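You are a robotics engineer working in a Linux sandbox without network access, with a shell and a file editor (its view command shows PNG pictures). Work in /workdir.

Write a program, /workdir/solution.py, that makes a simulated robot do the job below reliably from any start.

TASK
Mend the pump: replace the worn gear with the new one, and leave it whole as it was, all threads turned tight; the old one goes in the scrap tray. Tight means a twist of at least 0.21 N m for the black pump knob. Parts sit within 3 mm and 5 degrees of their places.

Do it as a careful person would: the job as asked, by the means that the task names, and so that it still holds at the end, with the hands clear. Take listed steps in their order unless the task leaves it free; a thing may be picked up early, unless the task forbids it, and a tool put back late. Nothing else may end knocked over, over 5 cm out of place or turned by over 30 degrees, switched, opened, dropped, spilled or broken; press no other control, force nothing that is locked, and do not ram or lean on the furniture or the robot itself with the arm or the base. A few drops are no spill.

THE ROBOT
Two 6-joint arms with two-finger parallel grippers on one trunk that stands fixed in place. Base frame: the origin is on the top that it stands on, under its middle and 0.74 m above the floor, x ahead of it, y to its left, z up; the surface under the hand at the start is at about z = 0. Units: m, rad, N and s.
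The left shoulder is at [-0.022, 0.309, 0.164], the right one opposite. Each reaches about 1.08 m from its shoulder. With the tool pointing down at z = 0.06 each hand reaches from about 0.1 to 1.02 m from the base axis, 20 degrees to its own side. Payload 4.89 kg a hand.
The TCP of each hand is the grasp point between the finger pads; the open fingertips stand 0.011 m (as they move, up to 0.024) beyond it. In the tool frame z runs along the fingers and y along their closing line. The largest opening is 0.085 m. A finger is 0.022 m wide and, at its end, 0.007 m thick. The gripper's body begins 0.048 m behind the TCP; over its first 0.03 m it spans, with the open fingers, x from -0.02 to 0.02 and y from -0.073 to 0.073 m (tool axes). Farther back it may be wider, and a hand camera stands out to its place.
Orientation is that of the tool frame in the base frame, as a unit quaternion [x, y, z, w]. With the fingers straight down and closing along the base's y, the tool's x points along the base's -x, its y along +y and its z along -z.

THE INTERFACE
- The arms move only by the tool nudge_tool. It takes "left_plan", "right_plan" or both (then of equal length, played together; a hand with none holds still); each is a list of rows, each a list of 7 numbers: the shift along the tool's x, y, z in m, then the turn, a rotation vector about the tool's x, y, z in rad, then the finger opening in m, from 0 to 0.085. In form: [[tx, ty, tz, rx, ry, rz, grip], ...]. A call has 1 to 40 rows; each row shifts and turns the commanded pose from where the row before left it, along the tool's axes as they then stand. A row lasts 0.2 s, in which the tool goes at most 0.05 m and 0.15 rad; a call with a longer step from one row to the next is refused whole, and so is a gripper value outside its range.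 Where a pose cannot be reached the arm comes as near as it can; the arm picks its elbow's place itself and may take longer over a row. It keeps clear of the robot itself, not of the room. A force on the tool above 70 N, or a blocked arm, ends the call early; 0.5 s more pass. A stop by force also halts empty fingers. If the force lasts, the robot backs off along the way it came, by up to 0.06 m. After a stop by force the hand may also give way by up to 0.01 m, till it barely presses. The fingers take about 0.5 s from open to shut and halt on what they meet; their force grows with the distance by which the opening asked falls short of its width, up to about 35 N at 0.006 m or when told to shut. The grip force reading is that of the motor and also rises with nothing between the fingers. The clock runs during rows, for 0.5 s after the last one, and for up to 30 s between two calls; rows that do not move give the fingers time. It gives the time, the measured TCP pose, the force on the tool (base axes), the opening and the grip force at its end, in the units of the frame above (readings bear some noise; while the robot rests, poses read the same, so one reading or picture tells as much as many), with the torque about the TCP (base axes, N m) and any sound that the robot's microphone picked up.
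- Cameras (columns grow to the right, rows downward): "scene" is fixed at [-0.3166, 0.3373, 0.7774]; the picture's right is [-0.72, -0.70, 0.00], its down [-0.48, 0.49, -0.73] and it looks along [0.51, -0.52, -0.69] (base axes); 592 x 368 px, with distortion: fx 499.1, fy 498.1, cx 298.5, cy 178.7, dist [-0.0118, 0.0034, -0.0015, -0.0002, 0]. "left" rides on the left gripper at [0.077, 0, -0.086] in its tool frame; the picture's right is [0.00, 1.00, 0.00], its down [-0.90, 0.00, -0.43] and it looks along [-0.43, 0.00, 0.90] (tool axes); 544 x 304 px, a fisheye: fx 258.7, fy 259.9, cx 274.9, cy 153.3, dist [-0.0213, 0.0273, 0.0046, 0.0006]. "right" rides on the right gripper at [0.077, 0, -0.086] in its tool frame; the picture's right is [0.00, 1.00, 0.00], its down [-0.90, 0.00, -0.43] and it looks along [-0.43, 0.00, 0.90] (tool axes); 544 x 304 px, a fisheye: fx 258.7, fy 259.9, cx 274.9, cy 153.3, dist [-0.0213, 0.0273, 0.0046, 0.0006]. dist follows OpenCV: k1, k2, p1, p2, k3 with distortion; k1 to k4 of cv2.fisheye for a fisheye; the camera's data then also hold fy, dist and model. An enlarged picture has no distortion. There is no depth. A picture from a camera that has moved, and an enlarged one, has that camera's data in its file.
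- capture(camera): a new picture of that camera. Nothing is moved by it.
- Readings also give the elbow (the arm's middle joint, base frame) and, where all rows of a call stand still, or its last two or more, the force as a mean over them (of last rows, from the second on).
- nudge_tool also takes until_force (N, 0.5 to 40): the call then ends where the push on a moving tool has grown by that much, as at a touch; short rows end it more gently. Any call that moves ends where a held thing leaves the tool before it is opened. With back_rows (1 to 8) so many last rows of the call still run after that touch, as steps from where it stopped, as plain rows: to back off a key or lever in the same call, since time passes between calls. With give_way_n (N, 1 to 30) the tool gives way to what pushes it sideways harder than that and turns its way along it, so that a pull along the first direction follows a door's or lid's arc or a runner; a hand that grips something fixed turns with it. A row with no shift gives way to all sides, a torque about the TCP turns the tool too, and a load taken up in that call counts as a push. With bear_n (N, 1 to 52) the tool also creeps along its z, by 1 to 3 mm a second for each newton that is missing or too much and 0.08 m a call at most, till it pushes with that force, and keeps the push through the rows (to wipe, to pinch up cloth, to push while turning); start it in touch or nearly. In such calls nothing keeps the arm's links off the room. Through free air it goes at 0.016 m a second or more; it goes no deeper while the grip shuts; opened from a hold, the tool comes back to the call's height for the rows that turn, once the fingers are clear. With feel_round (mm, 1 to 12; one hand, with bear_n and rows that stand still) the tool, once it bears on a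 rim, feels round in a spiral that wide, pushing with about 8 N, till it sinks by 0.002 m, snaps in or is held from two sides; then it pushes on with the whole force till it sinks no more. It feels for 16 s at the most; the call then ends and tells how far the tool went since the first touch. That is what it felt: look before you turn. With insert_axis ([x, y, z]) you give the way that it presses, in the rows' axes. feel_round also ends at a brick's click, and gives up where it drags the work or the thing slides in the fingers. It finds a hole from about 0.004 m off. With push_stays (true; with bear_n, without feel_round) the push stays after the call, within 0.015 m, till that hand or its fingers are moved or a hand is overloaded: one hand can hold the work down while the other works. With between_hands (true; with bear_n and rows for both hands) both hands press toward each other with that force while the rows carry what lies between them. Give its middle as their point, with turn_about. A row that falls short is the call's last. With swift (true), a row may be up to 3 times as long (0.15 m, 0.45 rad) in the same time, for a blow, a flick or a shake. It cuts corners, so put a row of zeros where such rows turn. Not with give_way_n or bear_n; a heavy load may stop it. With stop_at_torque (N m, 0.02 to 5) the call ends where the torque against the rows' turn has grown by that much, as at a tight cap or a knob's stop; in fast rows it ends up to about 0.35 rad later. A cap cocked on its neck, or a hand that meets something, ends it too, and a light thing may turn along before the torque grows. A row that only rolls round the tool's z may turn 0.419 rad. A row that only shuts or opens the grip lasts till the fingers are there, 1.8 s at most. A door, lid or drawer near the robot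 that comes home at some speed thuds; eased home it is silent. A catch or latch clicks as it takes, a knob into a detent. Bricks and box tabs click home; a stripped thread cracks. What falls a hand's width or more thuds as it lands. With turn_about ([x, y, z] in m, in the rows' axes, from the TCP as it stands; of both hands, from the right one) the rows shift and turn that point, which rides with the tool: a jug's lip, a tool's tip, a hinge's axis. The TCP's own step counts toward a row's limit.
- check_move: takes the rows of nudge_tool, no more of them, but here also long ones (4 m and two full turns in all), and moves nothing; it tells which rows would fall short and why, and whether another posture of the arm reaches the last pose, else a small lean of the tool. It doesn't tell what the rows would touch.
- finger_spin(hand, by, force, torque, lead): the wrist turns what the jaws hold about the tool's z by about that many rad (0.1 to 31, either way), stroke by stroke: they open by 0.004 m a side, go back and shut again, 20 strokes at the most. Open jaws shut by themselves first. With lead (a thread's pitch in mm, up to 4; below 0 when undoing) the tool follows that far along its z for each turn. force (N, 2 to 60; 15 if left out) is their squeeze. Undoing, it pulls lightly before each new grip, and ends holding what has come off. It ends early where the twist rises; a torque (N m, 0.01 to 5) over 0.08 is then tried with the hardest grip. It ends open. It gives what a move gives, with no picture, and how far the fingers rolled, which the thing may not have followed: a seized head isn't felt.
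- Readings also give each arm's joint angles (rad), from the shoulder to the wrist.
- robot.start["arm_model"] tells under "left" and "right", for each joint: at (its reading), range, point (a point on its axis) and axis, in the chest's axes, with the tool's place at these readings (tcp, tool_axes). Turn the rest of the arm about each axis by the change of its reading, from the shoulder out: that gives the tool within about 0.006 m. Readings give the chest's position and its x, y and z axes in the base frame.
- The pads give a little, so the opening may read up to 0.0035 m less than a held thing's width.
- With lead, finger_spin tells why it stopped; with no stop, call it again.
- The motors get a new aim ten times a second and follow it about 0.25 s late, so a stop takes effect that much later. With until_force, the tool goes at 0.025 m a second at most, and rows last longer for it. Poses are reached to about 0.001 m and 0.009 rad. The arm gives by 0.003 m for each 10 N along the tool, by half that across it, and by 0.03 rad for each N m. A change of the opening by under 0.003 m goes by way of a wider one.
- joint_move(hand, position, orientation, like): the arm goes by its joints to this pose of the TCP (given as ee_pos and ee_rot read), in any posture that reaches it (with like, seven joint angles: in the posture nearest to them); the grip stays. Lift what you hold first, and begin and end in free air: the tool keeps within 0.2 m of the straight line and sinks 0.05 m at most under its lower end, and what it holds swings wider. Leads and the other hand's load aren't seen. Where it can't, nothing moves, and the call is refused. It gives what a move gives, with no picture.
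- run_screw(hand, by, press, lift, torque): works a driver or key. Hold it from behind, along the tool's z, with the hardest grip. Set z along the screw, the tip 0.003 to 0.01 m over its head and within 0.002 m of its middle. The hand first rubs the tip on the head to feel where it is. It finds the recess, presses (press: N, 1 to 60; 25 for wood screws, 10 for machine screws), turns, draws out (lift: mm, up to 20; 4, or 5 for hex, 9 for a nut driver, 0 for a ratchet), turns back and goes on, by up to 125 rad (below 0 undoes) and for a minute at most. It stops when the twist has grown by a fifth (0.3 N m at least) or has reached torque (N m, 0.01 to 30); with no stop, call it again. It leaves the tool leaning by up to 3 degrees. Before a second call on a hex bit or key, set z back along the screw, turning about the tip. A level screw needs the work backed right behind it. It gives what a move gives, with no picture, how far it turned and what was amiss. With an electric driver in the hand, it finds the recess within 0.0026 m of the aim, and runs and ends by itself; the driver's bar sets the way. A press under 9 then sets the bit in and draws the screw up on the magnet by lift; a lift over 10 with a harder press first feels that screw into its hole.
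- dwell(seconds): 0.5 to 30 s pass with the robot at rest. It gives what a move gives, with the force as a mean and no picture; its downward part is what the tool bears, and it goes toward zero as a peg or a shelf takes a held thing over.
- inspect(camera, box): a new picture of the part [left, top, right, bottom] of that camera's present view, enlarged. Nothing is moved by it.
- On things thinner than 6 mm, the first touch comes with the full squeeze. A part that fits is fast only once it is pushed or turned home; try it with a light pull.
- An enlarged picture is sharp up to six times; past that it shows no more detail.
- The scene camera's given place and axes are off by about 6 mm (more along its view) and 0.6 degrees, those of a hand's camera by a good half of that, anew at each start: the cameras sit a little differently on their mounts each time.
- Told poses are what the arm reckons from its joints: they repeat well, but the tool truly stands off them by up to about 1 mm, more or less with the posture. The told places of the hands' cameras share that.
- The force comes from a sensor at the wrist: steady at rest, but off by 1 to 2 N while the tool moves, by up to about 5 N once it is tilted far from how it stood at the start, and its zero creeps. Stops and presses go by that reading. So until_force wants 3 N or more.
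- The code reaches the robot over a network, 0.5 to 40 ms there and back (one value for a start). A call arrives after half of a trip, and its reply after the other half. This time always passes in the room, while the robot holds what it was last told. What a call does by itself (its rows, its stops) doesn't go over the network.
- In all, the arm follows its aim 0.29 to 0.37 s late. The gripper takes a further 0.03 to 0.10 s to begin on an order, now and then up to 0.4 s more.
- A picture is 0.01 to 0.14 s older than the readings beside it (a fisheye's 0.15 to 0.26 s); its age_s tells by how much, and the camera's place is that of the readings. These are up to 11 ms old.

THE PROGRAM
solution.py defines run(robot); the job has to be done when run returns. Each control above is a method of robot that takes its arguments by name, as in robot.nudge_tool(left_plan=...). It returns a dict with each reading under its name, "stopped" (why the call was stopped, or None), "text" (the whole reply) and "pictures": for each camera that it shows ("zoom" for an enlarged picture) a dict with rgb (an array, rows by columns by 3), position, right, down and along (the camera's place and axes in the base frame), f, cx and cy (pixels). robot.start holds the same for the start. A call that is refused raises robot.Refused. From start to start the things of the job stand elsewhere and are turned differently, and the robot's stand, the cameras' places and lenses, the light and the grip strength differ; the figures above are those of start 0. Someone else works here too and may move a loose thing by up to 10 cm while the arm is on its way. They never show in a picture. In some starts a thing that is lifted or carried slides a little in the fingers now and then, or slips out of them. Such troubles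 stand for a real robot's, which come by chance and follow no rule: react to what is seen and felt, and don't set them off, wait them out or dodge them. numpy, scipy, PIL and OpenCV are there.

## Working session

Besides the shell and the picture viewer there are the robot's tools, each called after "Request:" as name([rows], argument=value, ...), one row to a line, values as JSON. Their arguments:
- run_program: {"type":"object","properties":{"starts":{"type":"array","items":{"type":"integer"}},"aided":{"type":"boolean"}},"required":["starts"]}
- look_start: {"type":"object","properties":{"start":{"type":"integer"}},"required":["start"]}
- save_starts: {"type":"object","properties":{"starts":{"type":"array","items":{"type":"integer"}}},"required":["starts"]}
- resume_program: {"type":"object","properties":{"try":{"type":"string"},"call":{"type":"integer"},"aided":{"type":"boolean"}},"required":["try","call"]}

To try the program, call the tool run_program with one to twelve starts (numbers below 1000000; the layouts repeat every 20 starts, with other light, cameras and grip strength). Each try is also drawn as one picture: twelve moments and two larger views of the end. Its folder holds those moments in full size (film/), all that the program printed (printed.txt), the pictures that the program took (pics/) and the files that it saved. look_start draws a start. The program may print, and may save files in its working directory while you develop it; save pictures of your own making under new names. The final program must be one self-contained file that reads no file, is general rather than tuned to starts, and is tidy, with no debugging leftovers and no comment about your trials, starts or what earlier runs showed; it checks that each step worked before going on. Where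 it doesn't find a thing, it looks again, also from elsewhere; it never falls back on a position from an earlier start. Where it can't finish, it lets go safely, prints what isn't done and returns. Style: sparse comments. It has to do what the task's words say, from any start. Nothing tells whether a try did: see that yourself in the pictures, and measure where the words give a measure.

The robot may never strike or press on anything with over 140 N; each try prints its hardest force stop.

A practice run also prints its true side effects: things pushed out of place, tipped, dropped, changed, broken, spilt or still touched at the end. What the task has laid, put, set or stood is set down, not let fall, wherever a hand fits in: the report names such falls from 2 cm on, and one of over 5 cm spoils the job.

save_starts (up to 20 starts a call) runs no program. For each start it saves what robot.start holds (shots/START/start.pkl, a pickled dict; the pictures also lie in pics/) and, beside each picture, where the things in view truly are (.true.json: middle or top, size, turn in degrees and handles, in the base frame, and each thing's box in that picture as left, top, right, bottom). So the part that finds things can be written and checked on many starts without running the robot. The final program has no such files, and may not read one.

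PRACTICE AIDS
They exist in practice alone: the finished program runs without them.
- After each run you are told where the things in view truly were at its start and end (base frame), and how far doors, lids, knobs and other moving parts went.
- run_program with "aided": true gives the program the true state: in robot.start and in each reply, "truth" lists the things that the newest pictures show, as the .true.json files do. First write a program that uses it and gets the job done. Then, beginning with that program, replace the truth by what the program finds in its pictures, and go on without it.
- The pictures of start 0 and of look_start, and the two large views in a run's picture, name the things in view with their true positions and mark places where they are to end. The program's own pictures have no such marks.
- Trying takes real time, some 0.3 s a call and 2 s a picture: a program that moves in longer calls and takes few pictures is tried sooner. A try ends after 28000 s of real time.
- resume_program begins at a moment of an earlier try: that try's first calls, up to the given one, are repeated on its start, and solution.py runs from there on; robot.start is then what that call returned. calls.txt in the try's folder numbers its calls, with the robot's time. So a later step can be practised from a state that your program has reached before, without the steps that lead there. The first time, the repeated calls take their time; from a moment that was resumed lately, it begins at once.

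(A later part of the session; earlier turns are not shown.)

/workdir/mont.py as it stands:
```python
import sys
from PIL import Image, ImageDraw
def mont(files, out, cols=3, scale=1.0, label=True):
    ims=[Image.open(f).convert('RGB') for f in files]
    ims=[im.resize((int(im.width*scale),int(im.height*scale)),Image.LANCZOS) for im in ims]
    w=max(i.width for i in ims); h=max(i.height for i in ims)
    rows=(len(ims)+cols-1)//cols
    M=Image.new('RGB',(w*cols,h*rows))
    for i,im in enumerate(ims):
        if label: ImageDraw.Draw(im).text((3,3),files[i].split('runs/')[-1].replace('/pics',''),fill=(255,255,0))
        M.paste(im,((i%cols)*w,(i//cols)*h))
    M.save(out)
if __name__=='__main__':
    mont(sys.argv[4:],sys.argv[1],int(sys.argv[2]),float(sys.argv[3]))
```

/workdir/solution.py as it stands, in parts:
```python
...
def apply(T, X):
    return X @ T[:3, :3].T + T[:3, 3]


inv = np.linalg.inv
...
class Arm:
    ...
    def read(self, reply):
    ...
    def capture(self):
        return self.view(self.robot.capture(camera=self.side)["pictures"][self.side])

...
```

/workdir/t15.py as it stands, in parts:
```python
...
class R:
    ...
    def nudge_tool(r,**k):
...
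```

Request:
run_program(starts=[60,61,62,63,64,65,66,67,68,69,70,71])

```text
start 60: the program ran to its end; ended at 579 s after 295 calls; force stops 0; side effects: none; picture: runs/022_start60/film.png
truly, at the start (base frame, m): new gear middle [0.193, -0.345, 0.018], turned 46.0 degrees; white pump cover middle [0.23, -0.12, 0.058], turned -90.0 degrees; black pump knob middle [0.23, -0.069, 0.082], turned -90.0 degrees; black pump knob middle [0.23, -0.171, 0.082], turned -90.0 degrees; scrap tray top [0.23, 0.15, 0.004], turned -87.0 degrees; leaflet middle [0.416, -0.117, 0.133], turned -90.0 degrees; scrap tray middle [0.23, 0.15, 0.014], turned -87.0 degrees
truly, at the end (base frame, m): new gear middle [0.23, -0.136, 0.048], turned 72.0 degrees; white pump cover middle [0.23, -0.121, 0.058], turned -90.0 degrees; black pump knob middle [0.23, -0.069, 0.081], turned -36.0 degrees; black pump knob middle [0.23, -0.171, 0.081], turned 4.0 degrees; worn gear middle [0.229, 0.15, 0.022], turned -73.0 degrees; scrap tray top [0.23, 0.15, 0.004], turned -87.0 degrees; leaflet middle [0.416, -0.117, 0.133], turned -90.0 degrees; scrap tray middle [0.23, 0.15, 0.014], turned -87.0 degrees
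The pump is mended.

start 61: the program ran to its end; ended at 555 s after 277 calls; force stops 0; side effects: none; picture: runs/022_start61/film.png
truly, at the start (base frame, m): new gear middle [0.224, -0.227, 0.018], turned -68.0 degrees; white pump cover middle [0.23, -0.02, 0.058], turned -90.0 degrees; black pump knob middle [0.23, 0.031, 0.082], turned -90.0 degrees; black pump knob middle [0.23, -0.071, 0.082], turned -90.0 degrees; scrap tray top [0.23, 0.25, 0.004], turned -87.0 degrees; leaflet middle [0.455, -0.152, 0.133], turned -101.0 degrees; grease carton middle [0.56, 0.41, 0.02], turned -82.0 degrees; scrap tray middle [0.23, 0.25, 0.014], turned -87.0 degrees
truly, at the end (base frame, m): new gear middle [0.23, -0.036, 0.048], turned -72.0 degrees; white pump cover middle [0.231, -0.019, 0.058], turned -90.0 degrees; black pump knob middle [0.23, 0.031, 0.081], turned 48.0 degrees; black pump knob middle [0.23, -0.071, 0.081], turned 96.0 degrees; worn gear middle [0.228, 0.248, 0.022], turned -72.0 degrees; scrap tray top [0.23, 0.25, 0.004], turned -87.0 degrees; leaflet middle [0.455, -0.152, 0.133], turned -101.0 degrees; scrap tray middle [0.23, 0.25, 0.014], turned -87.0 degrees
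The pump is mended.

start 62: the program ran to its end; ended at 558 s after 274 calls; force stops 0; side effects: none; picture: runs/022_start62/film.png
truly, at the start (base frame, m): new gear middle [0.231, -0.189, 0.018], turned -20.0 degrees; white pump cover middle [0.23, -0.02, 0.058], turned -90.0 degrees; black pump knob middle [0.23, 0.031, 0.082], turned -90.0 degrees; black pump knob middle [0.23, -0.071, 0.082], turned -90.0 degrees; scrap tray top [0.23, 0.25, 0.004], turned -87.0 degrees; leaflet middle [0.494, 0.088, 0.133], turned -102.0 degrees; grease carton middle [0.56, 0.41, 0.02], turned -82.0 degrees
truly, at the end (base frame, m): new gear middle [0.23, -0.036, 0.048], turned -36.0 degrees; white pump cover middle [0.23, -0.02, 0.058], turned -90.0 degrees; black pump knob middle [0.23, 0.031, 0.081], turned 47.0 degrees; black pump knob middle [0.23, -0.071, 0.081], turned 7.0 degrees; worn gear middle [0.226, 0.245, 0.022], turned -72.0 degrees; scrap tray top [0.23, 0.25, 0.004], turned -87.0 degrees; leaflet middle [0.494, 0.088, 0.133], turned -102.0 degrees; scrap tray middle [0.23, 0.25, 0.014], turned -87.0 degrees
The pump is mended.

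start 63: the program ran to its end; ended at 576 s after 356 calls; force stops 0; side effects: none; picture: runs/022_start63/film.png
truly, at the start (base frame, m): new gear middle [0.109, -0.188, 0.018], turned 152.0 degrees; white pump cover middle [0.23, -0.07, 0.058], turned -90.0 degrees; black pump knob middle [0.23, -0.019, 0.082], turned -90.0 degrees; black pump knob middle [0.23, -0.121, 0.082], turned -90.0 degrees; scrap tray top [0.23, 0.2, 0.004], turned -87.0 degrees; leaflet middle [0.481, -0.047, 0.133], turned -72.0 degrees; grease carton middle [0.56, 0.36, 0.02], turned -82.0 degrees
truly, at the end (base frame, m): new gear middle [0.23, -0.086, 0.048], turned 144.0 degrees; white pump cover middle [0.229, -0.07, 0.058], turned -90.0 degrees; black pump knob middle [0.23, -0.019, 0.081], turned 48.0 degrees; black pump knob middle [0.23, -0.121, 0.081], turned 6.0 degrees; worn gear middle [0.227, 0.199, 0.022], turned -72.0 degrees; scrap tray top [0.23, 0.2, 0.004], turned -87.0 degrees; leaflet middle [0.481, -0.047, 0.133], turned -72.0 degrees; scrap tray middle [0.23, 0.2, 0.014], turned -87.0 degrees
The pump is mended.

start 64: the program ran to its end; ended at 568 s after 333 calls; force stops 0; side effects: none; picture: runs/022_start64/film.png
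truly, at the start (base frame, m): new gear middle [0.239, -0.313, 0.018], turned 118.0 degrees; white pump cover middle [0.28, -0.12, 0.058], turned -90.0 degrees; black pump knob middle [0.28, -0.069, 0.082], turned -90.0 degrees; black pump knob middle [0.28, -0.171, 0.082], turned -90.0 degrees; scrap tray top [0.28, 0.15, 0.004], turned -87.0 degrees; leaflet middle [0.573, -0.081, 0.133], turned -79.0 degrees; scrap tray middle [0.28, 0.15, 0.014], turned -87.0 degrees
truly, at the end (base frame, m): new gear middle [0.28, -0.136, 0.048], turned 108.0 degrees; white pump cover middle [0.28, -0.12, 0.058], turned -90.0 degrees; black pump knob middle [0.28, -0.069, 0.081], turned 52.0 degrees; black pump knob middle [0.28, -0.171, 0.081], turned 2.0 degrees; worn gear middle [0.281, 0.153, 0.022], turned -72.0 degrees; scrap tray top [0.28, 0.15, 0.004], turned -87.0 degrees; leaflet middle [0.573, -0.081, 0.133], turned -79.0 degrees; scrap tray middle [0.28, 0.15, 0.014], turned -87.0 degrees
The pump is mended.

start 65: the program ran to its end; ended at 629 s after 381 calls; force stops 0; side effects: none; picture: runs/022_start65/film.png
truly, at the start (base frame, m): new gear middle [0.222, -0.271, 0.018], turned -138.0 degrees; white pump cover middle [0.18, -0.02, 0.058], turned -90.0 degrees; black pump knob middle [0.18, 0.031, 0.082], turned -90.0 degrees; black pump knob middle [0.18, -0.071, 0.082], turned -90.0 degrees; scrap tray top [0.18, 0.25, 0.004], turned -87.0 degrees; leaflet middle [0.421, 0.088, 0.133], turned -83.0 degrees; grease carton middle [0.51, 0.41, 0.02], turned -82.0 degrees
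truly, at the end (base frame, m): steel drive gear middle [0.18, -0.004, 0.048], turned -90.0 degrees; white pump cover middle [0.18, -0.02, 0.058], turned -90.0 degrees; black pump knob middle [0.18, 0.031, 0.081], turned 46.0 degrees; black pump knob middle [0.18, -0.071, 0.081], turned 50.0 degrees; worn gear middle [0.18, 0.249, 0.022], turned -129.0 degrees; scrap tray top [0.18, 0.25, 0.004], turned -87.0 degrees; leaflet middle [0.421, 0.088, 0.133], turned -83.0 degrees; scrap tray middle [0.18, 0.25, 0.014], turned -87.0 degrees
The pump is mended.

start 66: the program ran to its end; ended at 649 s after 355 calls; force stops 0; side effects: none; picture: runs/022_start66/film.png
truly, at the start (base frame, m): new gear middle [0.258, -0.205, 0.018], turned -94.0 degrees; white pump cover middle [0.18, -0.02, 0.058], turned -90.0 degrees; black pump knob middle [0.18, 0.031, 0.082], turned -90.0 degrees; black pump knob middle [0.18, -0.071, 0.082], turned -90.0 degrees; scrap tray top [0.18, 0.25, 0.004], turned -87.0 degrees; leaflet middle [0.486, -0.032, 0.133], turned -84.0 degrees; grease carton middle [0.51, 0.41, 0.02], turned -82.0 degrees
truly, at the end (base frame, m): steel drive gear middle [0.18, -0.004, 0.048], turned -90.0 degrees; new gear middle [0.18, -0.036, 0.048], turned 0.0 degrees; white pump cover middle [0.18, -0.02, 0.058], turned -90.0 degrees; black pump knob middle [0.18, 0.031, 0.081], turned 48.0 degrees; black pump knob middle [0.18, -0.071, 0.081], turned 51.0 degrees; worn gear middle [0.179, 0.247, 0.022], turned -162.0 degrees; scrap tray top [0.18, 0.25, 0.004], turned -87.0 degrees; leaflet middle [0.486, -0.032, 0.133], turned -84.0 degrees; scrap tray middle [0.18, 0.25, 0.014], turned -87.0 degrees
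The pump is mended.

start 67: the program ran to its end; ended at 544 s after 278 calls; force stops 0; side effects: none; picture: runs/022_start67/film.png
truly, at the start (base frame, m): new gear middle [0.362, 0.041, 0.018], turned -108.0 degrees; white pump cover middle [0.28, 0.03, 0.058], turned -90.0 degrees; black pump knob middle [0.28, 0.081, 0.082], turned -90.0 degrees; black pump knob middle [0.28, -0.021, 0.082], turned -90.0 degrees; scrap tray top [0.283, 0.167, 0.004], turned 1.0 degrees; leaflet middle [0.55, 0.067, 0.133], turned -78.0 degrees; grease carton middle [0.61, 0.46, 0.02], turned -82.0 degrees
truly, at the end (base frame, m): new gear middle [0.28, 0.014, 0.048], turned -108.0 degrees; white pump cover middle [0.28, 0.029, 0.058], turned -90.0 degrees; black pump knob middle [0.28, 0.081, 0.081], turned 50.0 degrees; black pump knob middle [0.28, -0.021, 0.081], turned 53.0 degrees; worn gear middle [0.287, 0.167, 0.022], turned -72.0 degrees; scrap tray top [0.283, 0.167, 0.004], turned 1.0 degrees; scrap tray middle [0.283, 0.167, 0.014], turned 1.0 degrees; leaflet middle [0.55, 0.067, 0.133], turned -78.0 degrees
The pump is mended.

start 68: the program ran to its end; ended at 543 s after 275 calls; force stops 0; side effects: none; picture: runs/022_start68/film.png
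truly, at the start (base frame, m): new gear middle [0.387, -0.343, 0.018], turned 130.0 degrees; white pump cover middle [0.28, -0.12, 0.058], turned -90.0 degrees; black pump knob middle [0.28, -0.069, 0.082], turned -90.0 degrees; black pump knob middle [0.28, -0.171, 0.082], turned -90.0 degrees; scrap tray top [0.28, 0.15, 0.004], turned -87.0 degrees; leaflet middle [0.559, -0.074, 0.133], turned -94.0 degrees; scrap tray middle [0.28, 0.15, 0.014], turned -87.0 degrees; grease carton middle [0.61, 0.31, 0.02], turned -82.0 degrees
truly, at the end (base frame, m): new gear middle [0.28, -0.136, 0.048], turned 144.0 degrees; white pump cover middle [0.28, -0.12, 0.058], turned -90.0 degrees; black pump knob middle [0.28, -0.069, 0.081], turned 6.0 degrees; black pump knob middle [0.28, -0.171, 0.081], turned 7.0 degrees; worn gear middle [0.274, 0.143, 0.022], turned -72.0 degrees; scrap tray top [0.28, 0.15, 0.004], turned -87.0 degrees; leaflet middle [0.559, -0.074, 0.133], turned -94.0 degrees; scrap tray middle [0.28, 0.15, 0.014], turned -87.0 degrees
The pump is mended.

start 69: the program ran to its end; ended at 543 s after 274 calls; force stops 0; side effects: none; picture: runs/022_start69/film.png
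truly, at the start (base frame, m): new gear middle [0.392, 0.102, 0.018], turned 52.0 degrees; white pump cover middle [0.28, 0.03, 0.058], turned -90.0 degrees; black pump knob middle [0.28, 0.081, 0.082], turned -90.0 degrees; black pump knob middle [0.28, -0.021, 0.082], turned -90.0 degrees; scrap tray top [0.28, 0.3, 0.004], turned -87.0 degrees; leaflet middle [0.586, 0.032, 0.133], turned -93.0 degrees; grease carton middle [0.61, 0.46, 0.02], turned -82.0 degrees
truly, at the end (base frame, m): new gear middle [0.28, 0.014, 0.048], turned 36.0 degrees; white pump cover middle [0.28, 0.03, 0.058], turned -90.0 degrees; black pump knob middle [0.28, 0.081, 0.081], turned 50.0 degrees; black pump knob middle [0.28, -0.021, 0.081], turned 51.0 degrees; worn gear middle [0.277, 0.299, 0.022], turned -72.0 degrees; scrap tray top [0.28, 0.3, 0.004], turned -87.0 degrees; leaflet middle [0.586, 0.032, 0.133], turned -93.0 degrees; scrap tray middle [0.28, 0.3, 0.014], turned -87.0 degrees
The pump is mended.

start 70: the program ran to its end; ended at 558 s after 272 calls; force stops 0; side effects: none; picture: runs/022_start70/film.png
truly, at the start (base frame, m): new gear middle [0.434, -0.071, 0.018], turned -110.0 degrees; white pump cover middle [0.28, -0.07, 0.058], turned -90.0 degrees; black pump knob middle [0.28, -0.019, 0.082], turned -90.0 degrees; black pump knob middle [0.28, -0.121, 0.082], turned -90.0 degrees; scrap tray top [0.28, 0.2, 0.004], turned -87.0 degrees; leaflet middle [0.594, -0.189, 0.133], turned -85.0 degrees; grease carton middle [0.61, 0.36, 0.02], turned -82.0 degrees; scrap tray middle [0.28, 0.2, 0.014], turned -87.0 degrees
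truly, at the end (base frame, m): new gear middle [0.28, -0.086, 0.048], turned -108.0 degrees; white pump cover middle [0.28, -0.07, 0.058], turned -90.0 degrees; black pump knob middle [0.28, -0.019, 0.081], turned 49.0 degrees; black pump knob middle [0.28, -0.121, 0.081], turned 94.0 degrees; worn gear middle [0.279, 0.197, 0.022], turned -72.0 degrees; scrap tray top [0.28, 0.2, 0.004], turned -87.0 degrees; scrap tray middle [0.28, 0.2, 0.014], turned -87.0 degrees; leaflet middle [0.594, -0.189, 0.133], turned -85.0 degrees
The pump is mended.

start 71: the program ran to its end; ended at 592 s after 293 calls; force stops 0; side effects: none; picture: runs/022_start71/film.png
truly, at the start (base frame, m): new gear middle [0.353, -0.125, 0.018], turned 100.0 degrees; white pump cover middle [0.23, -0.02, 0.058], turned -90.0 degrees; black pump knob middle [0.23, 0.031, 0.082], turned -90.0 degrees; black pump knob middle [0.23, -0.071, 0.082], turned -90.0 degrees; scrap tray top [0.23, 0.25, 0.004], turned -87.0 degrees; leaflet middle [0.533, -0.008, 0.133], turned -97.0 degrees; grease carton middle [0.56, 0.41, 0.02], turned -82.0 degrees
truly, at the end (base frame, m): new gear middle [0.23, -0.036, 0.048], turned 108.0 degrees; white pump cover middle [0.23, -0.02, 0.058], turned -90.0 degrees; black pump knob middle [0.23, 0.031, 0.081], turned 90.0 degrees; black pump knob middle [0.23, -0.071, 0.081], turned 49.0 degrees; worn gear middle [0.233, 0.251, 0.022], turned -72.0 degrees; scrap tray top [0.23, 0.25, 0.004], turned -87.0 degrees; leaflet middle [0.533, -0.008, 0.133], turned -97.0 degrees; scrap tray middle [0.23, 0.25, 0.014], turned -87.0 degrees
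The pump is mended.
```

```bash
cd /workdir; tail -25 runs/022_start65/calls.txt | cut -c1-200; ls runs/022_start65/pics | grep png | tr '\n' ' '; for s in $(seq 60 71); do echo $s $(ls runs/022_start$s/pics | grep -c png) $(grep -ci "slip\|left the\|thud\|crack" runs/022_start$s/calls.txt); done
```

```text
357 576.4 s nudge_tool
358 580.5 s nudge_tool
359 581.5 s nudge_tool
360 582.6 s nudge_tool
361 586.3 s nudge_tool
362 590.4 s nudge_tool
363 591.5 s nudge_tool
364 593.2 s nudge_tool
365 596.9 s nudge_tool
366 601.0 s nudge_tool
367 602.0 s nudge_tool
368 603.1 s nudge_tool
369 604.8 s nudge_tool
370 608.3 s nudge_tool
371 610.7 s nudge_tool
372 611.8 s nudge_tool
373 612.9 s nudge_tool
374 617.5 s nudge_tool
375 618.6 s nudge_tool
376 620.0 s nudge_tool
377 620.1 s check_move
378 626.8 s nudge_tool
379 626.8 s inspect
380 626.9 s inspect
381 628.5 s nudge_tool
000_left.png 000_right.png 000_scene.png 008_right.png 011_right.png 017_left.png 026_zoom.png 029_zoom.png 033_zoom.png 036_zoom.png 157_zoom.png 175_right.png 178_right.png 200_zoom.png 215_left.png 268_zoom.png 284_zoom.png 292_zoom.png 300_zoom.png 303_zoom.png 312_zoom.png 319_zoom.png 328_zoom.png 372_zoom.png 381_zoom.png 424_zoom.png 425_zoom.png 60 24 0
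61 23 0
62 23 0
63 24 0
64 24 0
65 27 0
66 33 0
67 23 0
68 23 0
69 23 0
70 23 0
71 29 0
```

View /workdir/runs/022_start65/film.png

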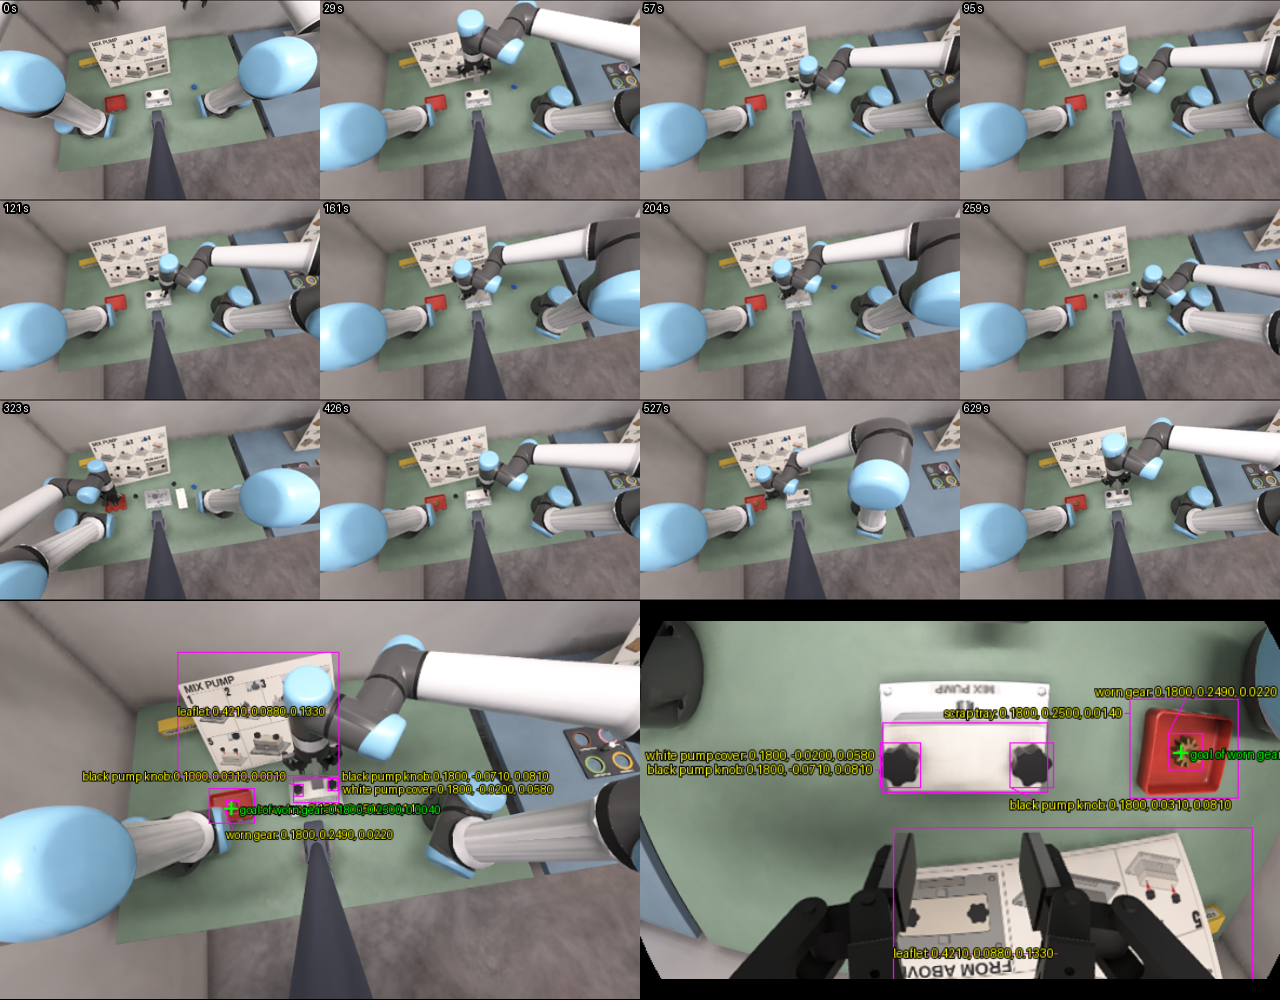

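```bash
cd /workdir && for s in 66 71; do ls runs/022_start$s/pics | grep png | tr '\n' ' '; echo; done; P=runs/022_start65/pics; python mont.py /tmp/m.png 4 0.55 $P/292_zoom.png $P/300_zoom.png $P/303_zoom.png $P/312_zoom.png; python - <<'EOF'
from mont import mont
import glob
for s in (66,71):
    f=sorted(glob.glob(f'runs/022_start{s}/pics/*.png'))[10:]
    from PIL import Image
    out=[]
    for i,x in enumerate(f):
        im=Image.open(x); im.thumbnail((240,200)); p=f'/tmp/th/{s}_{x.split("/")[-1]}'
        import os; os.makedirs('/tmp/th',exist_ok=True); im.save(p); out.append(p)
    mont(out,f'/tmp/m{s}.png',6,1.0)
EOF
```

```text
000_left.png 000_right.png 000_scene.png 008_right.png 012_right.png 018_left.png 026_zoom.png 030_zoom.png 033_zoom.png 037_zoom.png 158_zoom.png 174_right.png 177_right.png 196_zoom.png 209_right.png 212_right.png 215_zoom.png 219_zoom.png 222_zoom.png 225_zoom.png 231_zoom.png 256_left.png 263_zoom.png 271_zoom.png 278_zoom.png 282_zoom.png 290_zoom.png 298_zoom.png 306_zoom.png 349_zoom.png 358_zoom.png 400_zoom.png 401_zoom.png 
000_left.png 000_right.png 000_scene.png 008_right.png 012_right.png 018_left.png 027_zoom.png 030_zoom.png 034_zoom.png 037_zoom.png 147_right.png 150_right.png 153_zoom.png 156_zoom.png 160_zoom.png 163_zoom.png 180_zoom.png 194_right.png 198_zoom.png 206_zoom.png 214_zoom.png 217_zoom.png 226_zoom.png 233_zoom.png 242_zoom.png 285_zoom.png 294_zoom.png 336_zoom.png 337_zoom.png 
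```

View /tmp/m.png

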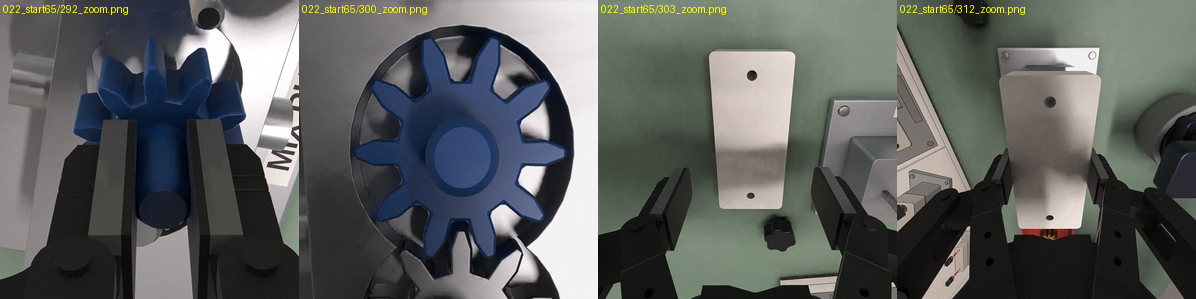

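View /tmp/m66.png

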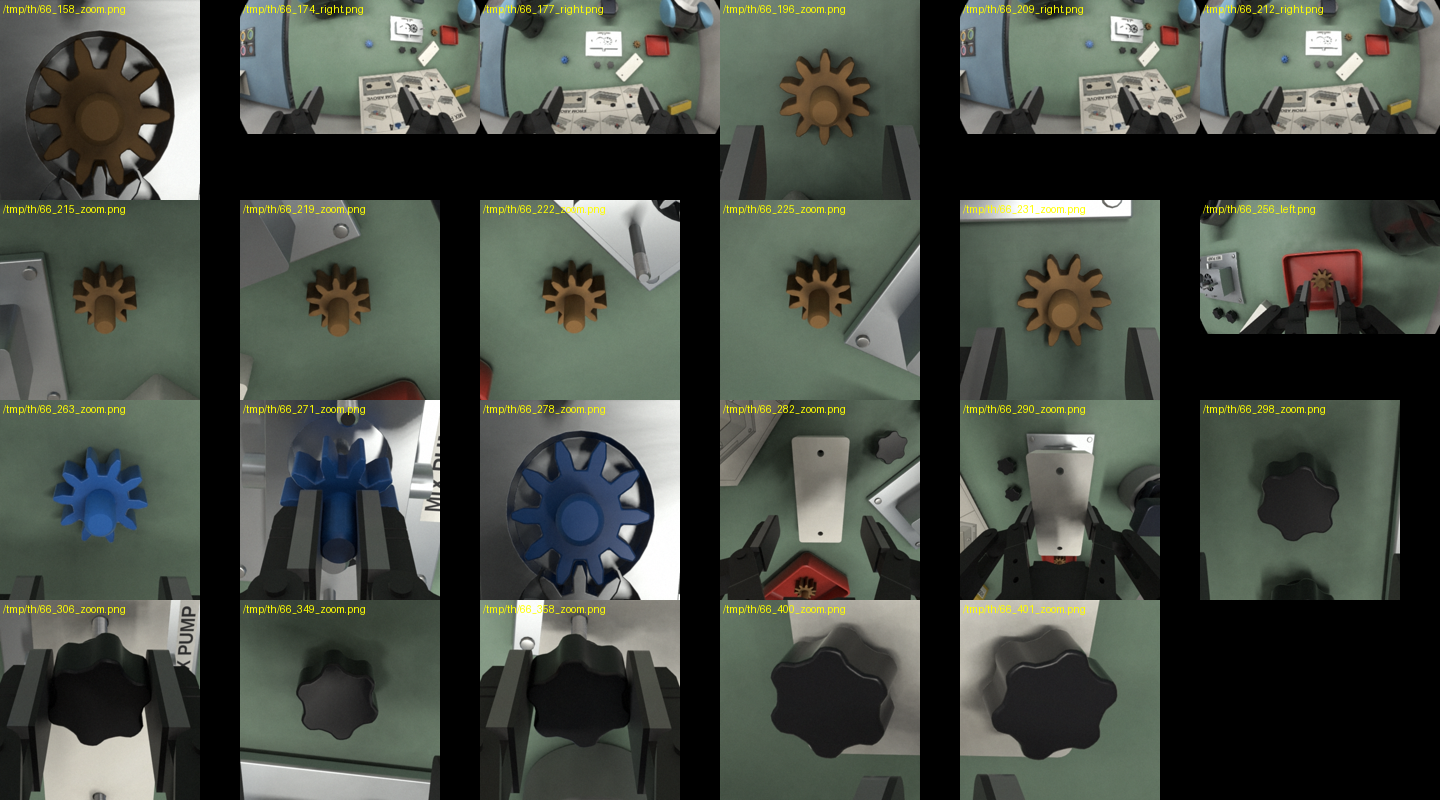

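View /tmp/m71.png

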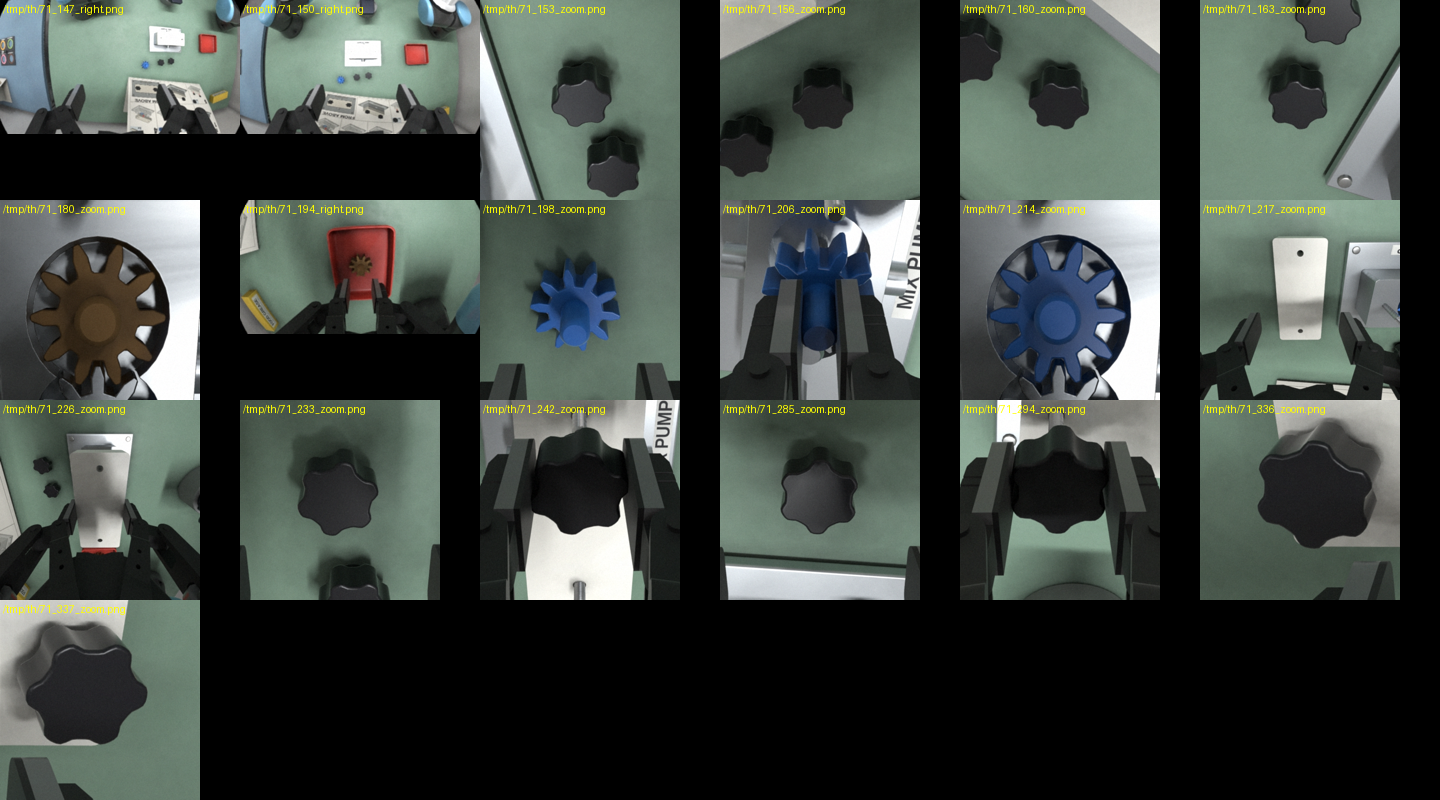

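```bash
cd /workdir && echo 66; sed -n '178,200p' runs/022_start66/calls.txt | tr '\n' ';'; echo; echo 71; sed -n '120,138p' runs/022_start71/calls.txt | tr '\n' ';'; echo; for s in 43 48 50 51 55; do echo == $s; grep "play<tighten" runs/021_start$s/log.txt | sed 's/.*gap/gap/' | cut -c1-150; done; cat runs/022_start66/printed.txt; ls runs/022_start66
```

```text
66
178 319.7 s capture;179 320.4 s check_move;180 324.1 s nudge_tool;181 324.1 s inspect;182 324.1 s check_move;183 327.4 s nudge_tool;184 327.4 s inspect;185 327.5 s check_move;186 330.7 s nudge_tool;187 330.7 s inspect;188 330.8 s check_move;189 334.0 s nudge_tool;190 334.1 s inspect;191 353.6 s check_move;192 361.8 s nudge_tool;193 361.9 s check_move;194 366.3 s nudge_tool;195 366.3 s inspect;196 367.6 s nudge_tool;197 369.8 s nudge_tool;198 371.0 s nudge_tool;199 372.1 s nudge_tool;200 373.3 s nudge_tool;
71
120 250.3 s capture;121 251.0 s check_move;122 255.9 s nudge_tool;123 256.0 s inspect;124 256.0 s check_move;125 259.3 s nudge_tool;126 259.4 s inspect;127 259.4 s check_move;128 262.7 s nudge_tool;129 262.7 s inspect;130 262.8 s check_move;131 266.1 s nudge_tool;132 266.1 s inspect;133 281.3 s check_move;134 283.8 s nudge_tool;135 284.9 s nudge_tool;136 287.4 s nudge_tool;137 288.7 s nudge_tool;138 290.5 s nudge_tool;
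== 43
gap30.7 f[1.7 2.  0.1] tw-0.24 stopped in row 12 (right hand): the torque grew by the amount asked; the commanded pose is now the measured one  
gap30.3 f[ 0.3 -0.9  0. ] tw-0.20 stopped in row 15 (right hand): the torque grew by the amount asked; the commanded pose is now the measured one  
== 48
gap30.8 f[-2.  -2.4  2.5] tw-0.47 stopped in row 16 (right hand): the torque grew by the amount asked; the commanded pose is now the measured one  
gap31.6 f[-0.9 -1.5  1. ] tw-0.33 stopped in row 10 (right hand): the torque grew by the amount asked; the commanded pose is now the measured one  
== 50
gap30.7 f[2.1 2.  0.3] tw-0.42 stopped in row 11 (right hand): the torque grew by the amount asked; the commanded pose is now the measured one  
gap30.4 f[0.8 2.  0.3] tw-0.40 stopped in row 11 (right hand): the torque grew by the amount asked; the commanded pose is now the measured one  
== 51
gap30.8 f[-0.6 -1.6  1.4] tw-0.27 stopped in row 11 (right hand): the torque grew by the amount asked; the commanded pose is now the measured one  
gap30.8 f[-0.2 -0.2 -0.3] tw-0.28 stopped in row 8 (right hand): the torque grew by the amount asked; the commanded pose is now the measured one  
== 55
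gap30.4 f[-0.7 -0.8  1.3] tw-0.37 stopped in row 17 (right hand): the torque grew by the amount asked; the commanded pose is now the measured one  
gap30.8 f[-0.2 -0.5  0.6] tw-0.17 stopped in row 10 (right hand): the torque grew by the amount asked; the commanded pose is now the measured one  
The pump is mended.
calls.txt
film
film.png
pics
printed.txt
solution.py
```

```bash
cd /workdir && cat > p_twist.py <<'EOF'
import numpy as np
from scipy.spatial.transform import Rotation as Rot
def run(robot):
    S = [robot.start]; G = [0.05]
    def R(): return Rot.from_quat(S[0]['right_ee_rot'])
    def play(rows): S[0] = robot.nudge_tool(right_plan=[list(map(float, r)) + [G[0]] for r in rows])
    def go(p):
        for _ in range(2):
            d = R().inv().apply(np.array(p) - S[0]['right_ee_pos']); n = int(np.linalg.norm(d) / 0.015) + 1
            play([[*(d / n), 0, 0, 0]] * n + [[0] * 6] * 2)
    def knobs():
        return sorted([t for t in robot.capture(camera='right')['truth'] if 'knob' in t['name']], key=lambda t: t['centre'][1])
    before = knobs(); home = list(S[0]['right_ee_pos'])
    for k in before:
        x, y = k['centre'][:2]
        G[0] = 0.046; go([x, y, 0.14]); go([x, y, 0.099])
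        zero = S[0]['right_torque'][2]
        G[0] = 0.0; play([[0] * 6] * 5); r0 = R(); out = []
        for _ in range(40):
            play([[0, 0, 0, 0, 0, 0.008]] * 2 + [[0] * 6] * 3)
            tw = S[0]['right_torque'][2] - zero; out.append('%.1f:%.2f' % (np.degrees((r0.inv() * R()).as_rotvec()[2]), tw))
            if abs(tw) > 0.27: break
        print('hand deg:twist', *out)
        G[0] = 0.046; play([[0] * 6] * 4); go([x, y, 0.14])
    go(home)
    print('knob yaw before', [k['yaw'] for k in before], 'after', [k['yaw'] for k in knobs()])
EOF
cp p_twist.py solution.py; for s in 65 71 61; do tail -1 runs/022_start$s/calls.txt; done
```

```text
381 628.5 s nudge_tool
293 591.8 s nudge_tool
277 554.6 s nudge_tool
```

Request:
resume_program(try="022_start65", call=381, aided=true)

```text
start 65: the program ran to its end; ended at 663 s after 22 calls; force stops 0; side effects: none; picture: runs/023_start65/film.png
truly, at the start (base frame, m): new gear middle [0.222, -0.271, 0.018], turned -138.0 degrees; white pump cover middle [0.18, -0.02, 0.058], turned -90.0 degrees; black pump knob middle [0.18, 0.031, 0.082], turned -90.0 degrees; black pump knob middle [0.18, -0.071, 0.082], turned -90.0 degrees; scrap tray top [0.18, 0.25, 0.004], turned -87.0 degrees; leaflet middle [0.421, 0.088, 0.133], turned -83.0 degrees; grease carton middle [0.51, 0.41, 0.02], turned -82.0 degrees
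truly, at the end (base frame, m): new gear middle [0.18, -0.036, 0.048], turned -36.0 degrees; white pump cover middle [0.18, -0.02, 0.058], turned -90.0 degrees; black pump knob middle [0.18, 0.031, 0.081], turned 46.0 degrees; black pump knob middle [0.18, -0.071, 0.081], turned 49.0 degrees; worn gear middle [0.18, 0.249, 0.022], turned -129.0 degrees; scrap tray top [0.18, 0.25, 0.004], turned -87.0 degrees; leaflet middle [0.421, 0.088, 0.133], turned -83.0 degrees; scrap tray middle [0.18, 0.25, 0.014], turned -87.0 degrees
hand deg:twist 0.5:0.40
hand deg:twist 0.7:0.45
knob yaw before [50.0, 46.0] after [49.0, 46.0]
```

Request:
resume_program(try="022_start71", call=293, aided=true)

```text
start 71: the program ran to its end; ended at 662 s after 41 calls; force stops 0; side effects: none; picture: runs/024_start71/film.png
truly, at the start (base frame, m): new gear middle [0.353, -0.125, 0.018], turned 100.0 degrees; white pump cover middle [0.23, -0.02, 0.058], turned -90.0 degrees; black pump knob middle [0.23, 0.031, 0.082], turned -90.0 degrees; black pump knob middle [0.23, -0.071, 0.082], turned -90.0 degrees; scrap tray top [0.23, 0.25, 0.004], turned -87.0 degrees; leaflet middle [0.533, -0.008, 0.133], turned -97.0 degrees; grease carton middle [0.56, 0.41, 0.02], turned -82.0 degrees
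truly, at the end (base frame, m): new gear middle [0.23, -0.036, 0.048], turned 108.0 degrees; white pump cover middle [0.23, -0.02, 0.058], turned -90.0 degrees; black pump knob middle [0.23, 0.031, 0.081], turned 88.0 degrees; black pump knob middle [0.23, -0.071, 0.081], turned 48.0 degrees; worn gear middle [0.233, 0.251, 0.022], turned -72.0 degrees; scrap tray top [0.23, 0.25, 0.004], turned -87.0 degrees; leaflet middle [0.533, -0.008, 0.133], turned -97.0 degrees; scrap tray middle [0.23, 0.25, 0.014], turned -87.0 degrees
hand deg:twist 0.5:0.17 1.4:0.44
hand deg:twist 0.7:0.08 1.6:0.02 2.4:0.02 3.6:0.09 4.5:0.02 5.4:0.18 6.3:0.03 7.3:-0.05 8.5:-0.08 9.1:-0.11 10.3:0.08 11.1:-0.19 12.2:-0.05 12.7:-0.09 13.6:0.06 14.5:0.10 15.4:0.23 16.1:0.20 17.2:0.35
knob yaw before [49.0, 90.0] after [48.0, 88.0]
```

```bash
cd /workdir && python - <<'EOF'
s=open('p_twist.py').read()
a=s.index("        for _ in range(40):"); b=s.index("        G[0] = 0.046; play([[0] * 6] * 4)")
s=s[:a]+'''        way = 1 if k is before[1] else -1
        for _ in range(45):
            play([[0, 0, 0, 0, 0, 0.008 * way]] * 2 + [[0] * 6] * 3)
            tw = S[0]['right_torque'][2] - zero
            kk = min(knobs(), key=lambda t: abs(t['centre'][1] - y))
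            out.append('%.1f:%.2f:%s' % (np.degrees((r0.inv() * R()).as_rotvec()[2]), tw, kk['yaw']))
            if abs(tw) > 0.75 or abs(kk['yaw'] - k['yaw']) > 14: break
        print('way', way, 'from', k['yaw'], 'hand deg:twist:knob', *out)
'''+s[b:]
open('p_twist2.py','w').write(s)
EOF
cp p_twist2.py solution.py
```

```text
(no output)
```

Request:
resume_program(try="022_start71", call=293, aided=true)

```text
start 71: the program ran to its end; ended at 743 s after 156 calls; force stops 0; side effects: none; picture: runs/025_start71/film.png
truly, at the start (base frame, m): new gear middle [0.353, -0.125, 0.018], turned 100.0 degrees; white pump cover middle [0.23, -0.02, 0.058], turned -90.0 degrees; black pump knob middle [0.23, 0.031, 0.082], turned -90.0 degrees; black pump knob middle [0.23, -0.071, 0.082], turned -90.0 degrees; scrap tray top [0.23, 0.25, 0.004], turned -87.0 degrees; leaflet middle [0.533, -0.008, 0.133], turned -97.0 degrees; grease carton middle [0.56, 0.41, 0.02], turned -82.0 degrees
truly, at the end (base frame, m): white pump cover middle [0.23, -0.02, 0.058], turned -90.0 degrees; black pump knob middle [0.23, 0.031, 0.081], turned 79.0 degrees; black pump knob middle [0.23, -0.071, 0.081], turned 65.0 degrees; worn gear middle [0.233, 0.251, 0.022], turned -72.0 degrees; scrap tray top [0.23, 0.25, 0.004], turned -87.0 degrees; leaflet middle [0.533, -0.008, 0.133], turned -97.0 degrees; scrap tray middle [0.23, 0.25, 0.014], turned -87.0 degrees
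way -1 from 49.0 hand deg:twist:knob -0.7:-0.11:49.0 -1.6:-0.01:49.0 -2.6:-0.09:50.0 -3.6:-0.17:50.0 -4.5:-0.03:50.0 -5.3:-0.15:51.0 -6.1:-0.11:51.0 -6.9:-0.01:52.0 -7.7:-0.19:52.0 -8.8:0.02:53.0 -9.6:-0.35:54.0 -10.7:-0.29:55.0 -11.5:-0.34:55.0 -12.6:0.02:56.0 -13.4:-0.27:57.0 -14.2:-0.24:58.0 -15.2:-0.23:59.0 -16.0:-0.25:60.0 -17.1:-0.22:61.0 -18.1:-0.04:62.0 -18.9:-0.18:63.0 -19.8:-0.17:63.0 -20.9:-0.14:65.0
way 1 from 90.0 hand deg:twist:knob 0.6:-0.06:90.0 1.6:-0.20:90.0 2.4:-0.10:90.0 3.4:-0.22:90.0 4.2:0.10:90.0 5.0:0.07:90.0 5.8:-0.03:90.0 6.6:0.45:90.0 7.5:0.26:90.0 8.3:0.38:89.0 9.4:0.26:89.0 10.1:0.11:88.0 11.1:0.38:88.0 11.8:0.28:87.0 12.8:0.26:87.0 13.9:0.34:86.0 14.9:0.21:85.0 15.5:0.39:85.0 16.4:0.35:84.0 17.3:0.46:84.0 18.2:0.32:83.0 19.4:0.51:83.0 20.3:0.36:83.0 21.2:0.32:82.0 22.2:0.28:82.0 23.0:0.27:82.0 24.1:0.31:81.0 24.8:0.24:81.0 26.0:0.25:81.0 26.8:0.21:81.0 27.7:0.31:81.0 28.5:0.15:80.0 29.7:0.32:80.0 30.4:0.29:80.0 31.4:0.25:80.0 32.3:0.20:80.0 33.1:0.32:80.0 34.1:0.15:80.0 35.1:0.08:80.0 36.0:0.08:79.0 37.1:0.06:79.0 38.0:0.02:79.0 39.1:0.04:79.0 40.1:-0.01:79.0 40.9:-0.03:79.0
knob yaw before [49.0, 90.0] after [65.0, 79.0]
```

```bash
cd /workdir && cat > p_twist3.py <<'EOF'
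import numpy as np
from scipy.spatial.transform import Rotation as Rot
def run(robot):
    S = [robot.start]; G = [0.05]
    def R(): return Rot.from_quat(S[0]['right_ee_rot'])
    def play(rows, **o): S[0] = robot.nudge_tool(right_plan=[list(map(float, r)) + [G[0]] for r in rows], **o)
    def go(p):
        for _ in range(2):
            d = R().inv().apply(np.array(p) - S[0]['right_ee_pos']); n = int(np.linalg.norm(d) / 0.025) + 1
            play([[*(d / n), 0, 0, 0]] * n + [[0] * 6] * 2)
    def knobs():
        return sorted([t for t in robot.capture(camera='right')['truth'] if 'knob' in t['name']], key=lambda t: t['centre'][1])
    before = knobs(); print([(k['centre'], k['yaw']) for k in before])
    for k in before[1:]:
        x, y = k['centre'][:2]
        G[0] = 0.046; go([x, y, 0.14]); go([x, y, 0.099])
        zero = S[0]['right_torque'][2]
        G[0] = 0.0; play([[0] * 6] * 5); r0 = R()
        for way, n in ((-1, 22), (1, 32)):
            out = []
            for _ in range(n):
                play([[0, 0, 0, 0, 0, 0.02 * way]] * 4)
                tw = [S[0]['right_torque'][2] - zero] + [robot.dwell(seconds=0.5)['right_torque'][2] - zero for _ in range(3)]
                kk = min(knobs(), key=lambda t: abs(t['centre'][1] - y))
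                out.append('%4.0f %4.0f | %s' % (np.degrees((r0.inv() * R()).as_rotvec()[2]), kk['yaw'], ' '.join('%5.2f' % t for t in tw)))
            open('curve%d.txt' % way, 'w').write('\n'.join(out) + '\n')
        G[0] = 0.046; play([[0] * 6] * 4); go([x, y, 0.14])
EOF
cp p_twist3.py solution.py
```

```text
(no output)
```

Request:
resume_program(try="022_start71", call=293, aided=true)

```text
start 71: the program ran to its end; ended at 855 s after 279 calls; force stops 0; side effects: none; picture: runs/026_start71/film.png
truly, at the start (base frame, m): new gear middle [0.353, -0.125, 0.018], turned 100.0 degrees; white pump cover middle [0.23, -0.02, 0.058], turned -90.0 degrees; black pump knob middle [0.23, 0.031, 0.082], turned -90.0 degrees; black pump knob middle [0.23, -0.071, 0.082], turned -90.0 degrees; scrap tray top [0.23, 0.25, 0.004], turned -87.0 degrees; leaflet middle [0.533, -0.008, 0.133], turned -97.0 degrees; grease carton middle [0.56, 0.41, 0.02], turned -82.0 degrees
truly, at the end (base frame, m): white pump cover middle [0.23, -0.02, 0.058], turned -90.0 degrees; black pump knob middle [0.23, 0.031, 0.081], turned 76.0 degrees; black pump knob middle [0.23, -0.071, 0.081], turned 50.0 degrees; worn gear middle [0.233, 0.251, 0.022], turned -72.0 degrees; scrap tray top [0.23, 0.25, 0.004], turned -87.0 degrees; scrap tray middle [0.23, 0.25, 0.014], turned -87.0 degrees; leaflet middle [0.533, -0.008, 0.133], turned -97.0 degrees
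[([0.23, -0.071, 0.081], 49.0), ([0.23, 0.031, 0.081], 90.0)]
```

```bash
cd /workdir && paste runs/026_start71/curve1.txt runs/026_start71/curve-1.txt
```

```text
 -97  171 |  0.04  0.01  0.01 -0.01	  -4   90 | -0.30 -0.03 -0.09  0.17
 -92  167 |  0.03  0.00 -0.02  0.01	  -8   91 | -0.12  0.06  0.04  0.02
 -87  162 |  0.03 -0.01 -0.01  0.01	 -13   91 | -0.35 -0.03  0.11  0.10
 -83  158 |  0.02 -0.02 -0.04  0.00	 -17   94 | -0.41 -0.18  0.16 -0.02
 -78  153 |  0.02  0.02 -0.02  0.00	 -22   98 | -0.22 -0.29  0.03 -0.07
 -73  149 |  0.03  0.04  0.01  0.00	 -27  102 | -0.32 -0.24  0.02  0.01
 -69  144 |  0.02 -0.01 -0.04 -0.03	 -31  106 | -0.13 -0.12  0.00 -0.12
 -64  139 |  0.02 -0.02 -0.02 -0.02	 -36  111 | -0.17  0.00  0.09  0.03
 -60  135 |  0.02  0.02  0.01  0.01	 -41  115 | -0.12 -0.05 -0.04 -0.04
 -55  131 |  0.04  0.01  0.01  0.00	 -46  120 | -0.07 -0.07 -0.03 -0.03
 -51  126 |  0.04  0.01  0.04  0.02	 -50  125 | -0.07 -0.04 -0.04 -0.04
 -46  121 |  0.11  0.02  0.01 -0.04	 -55  130 | -0.04 -0.02 -0.01 -0.02
 -42  117 |  0.15  0.09  0.07  0.07	 -59  134 | -0.03  0.02 -0.01 -0.04
 -37  112 |  0.18  0.12  0.08  0.07	 -64  139 | -0.01  0.03  0.04 -0.01
 -33  108 |  0.26  0.22  0.17  0.16	 -69  143 |  0.00 -0.02 -0.01 -0.01
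 -28  104 |  0.25  0.26 -0.02  0.13	 -73  148 | -0.02 -0.03 -0.02 -0.02
 -23   99 |  0.14  0.28  0.09 -0.08	 -78  152 | -0.02 -0.02 -0.01 -0.01
 -19   95 |  0.27  0.36  0.24 -0.01	 -83  157 | -0.03 -0.02  0.02  0.00
 -14   92 |  0.25  0.31  0.35  0.19	 -87  162 | -0.03 -0.01 -0.01 -0.02
 -10   88 |  0.55  0.44  0.27  0.12	 -92  166 | -0.04 -0.01 -0.04 -0.02
  -5   84 |  0.51  0.30  0.38  0.08	 -96  171 | -0.03  0.00 -0.03 -0.03
  -1   80 |  0.62  0.49  0.23  0.23	-101  176 | -0.02  0.03 -0.02  0.00
   4   80 |  0.53  0.23  0.28  0.08	
   8   79 |  0.47  0.17  0.31  0.15	
  14   79 |  0.17  0.05  0.00  0.05	
  18   79 |  0.24  0.00 -0.06 -0.18	
  23   79 |  0.11  0.05 -0.20 -0.17	
  27   79 |  0.48  0.22  0.13  0.11	
  31   77 |  0.69  0.35  0.31  0.27	
  36   77 |  0.55  0.31  0.19  0.20	
  41   77 |  0.46  0.27  0.08  0.05	
  45   76 |  0.41  0.18  0.11 -0.02	
```

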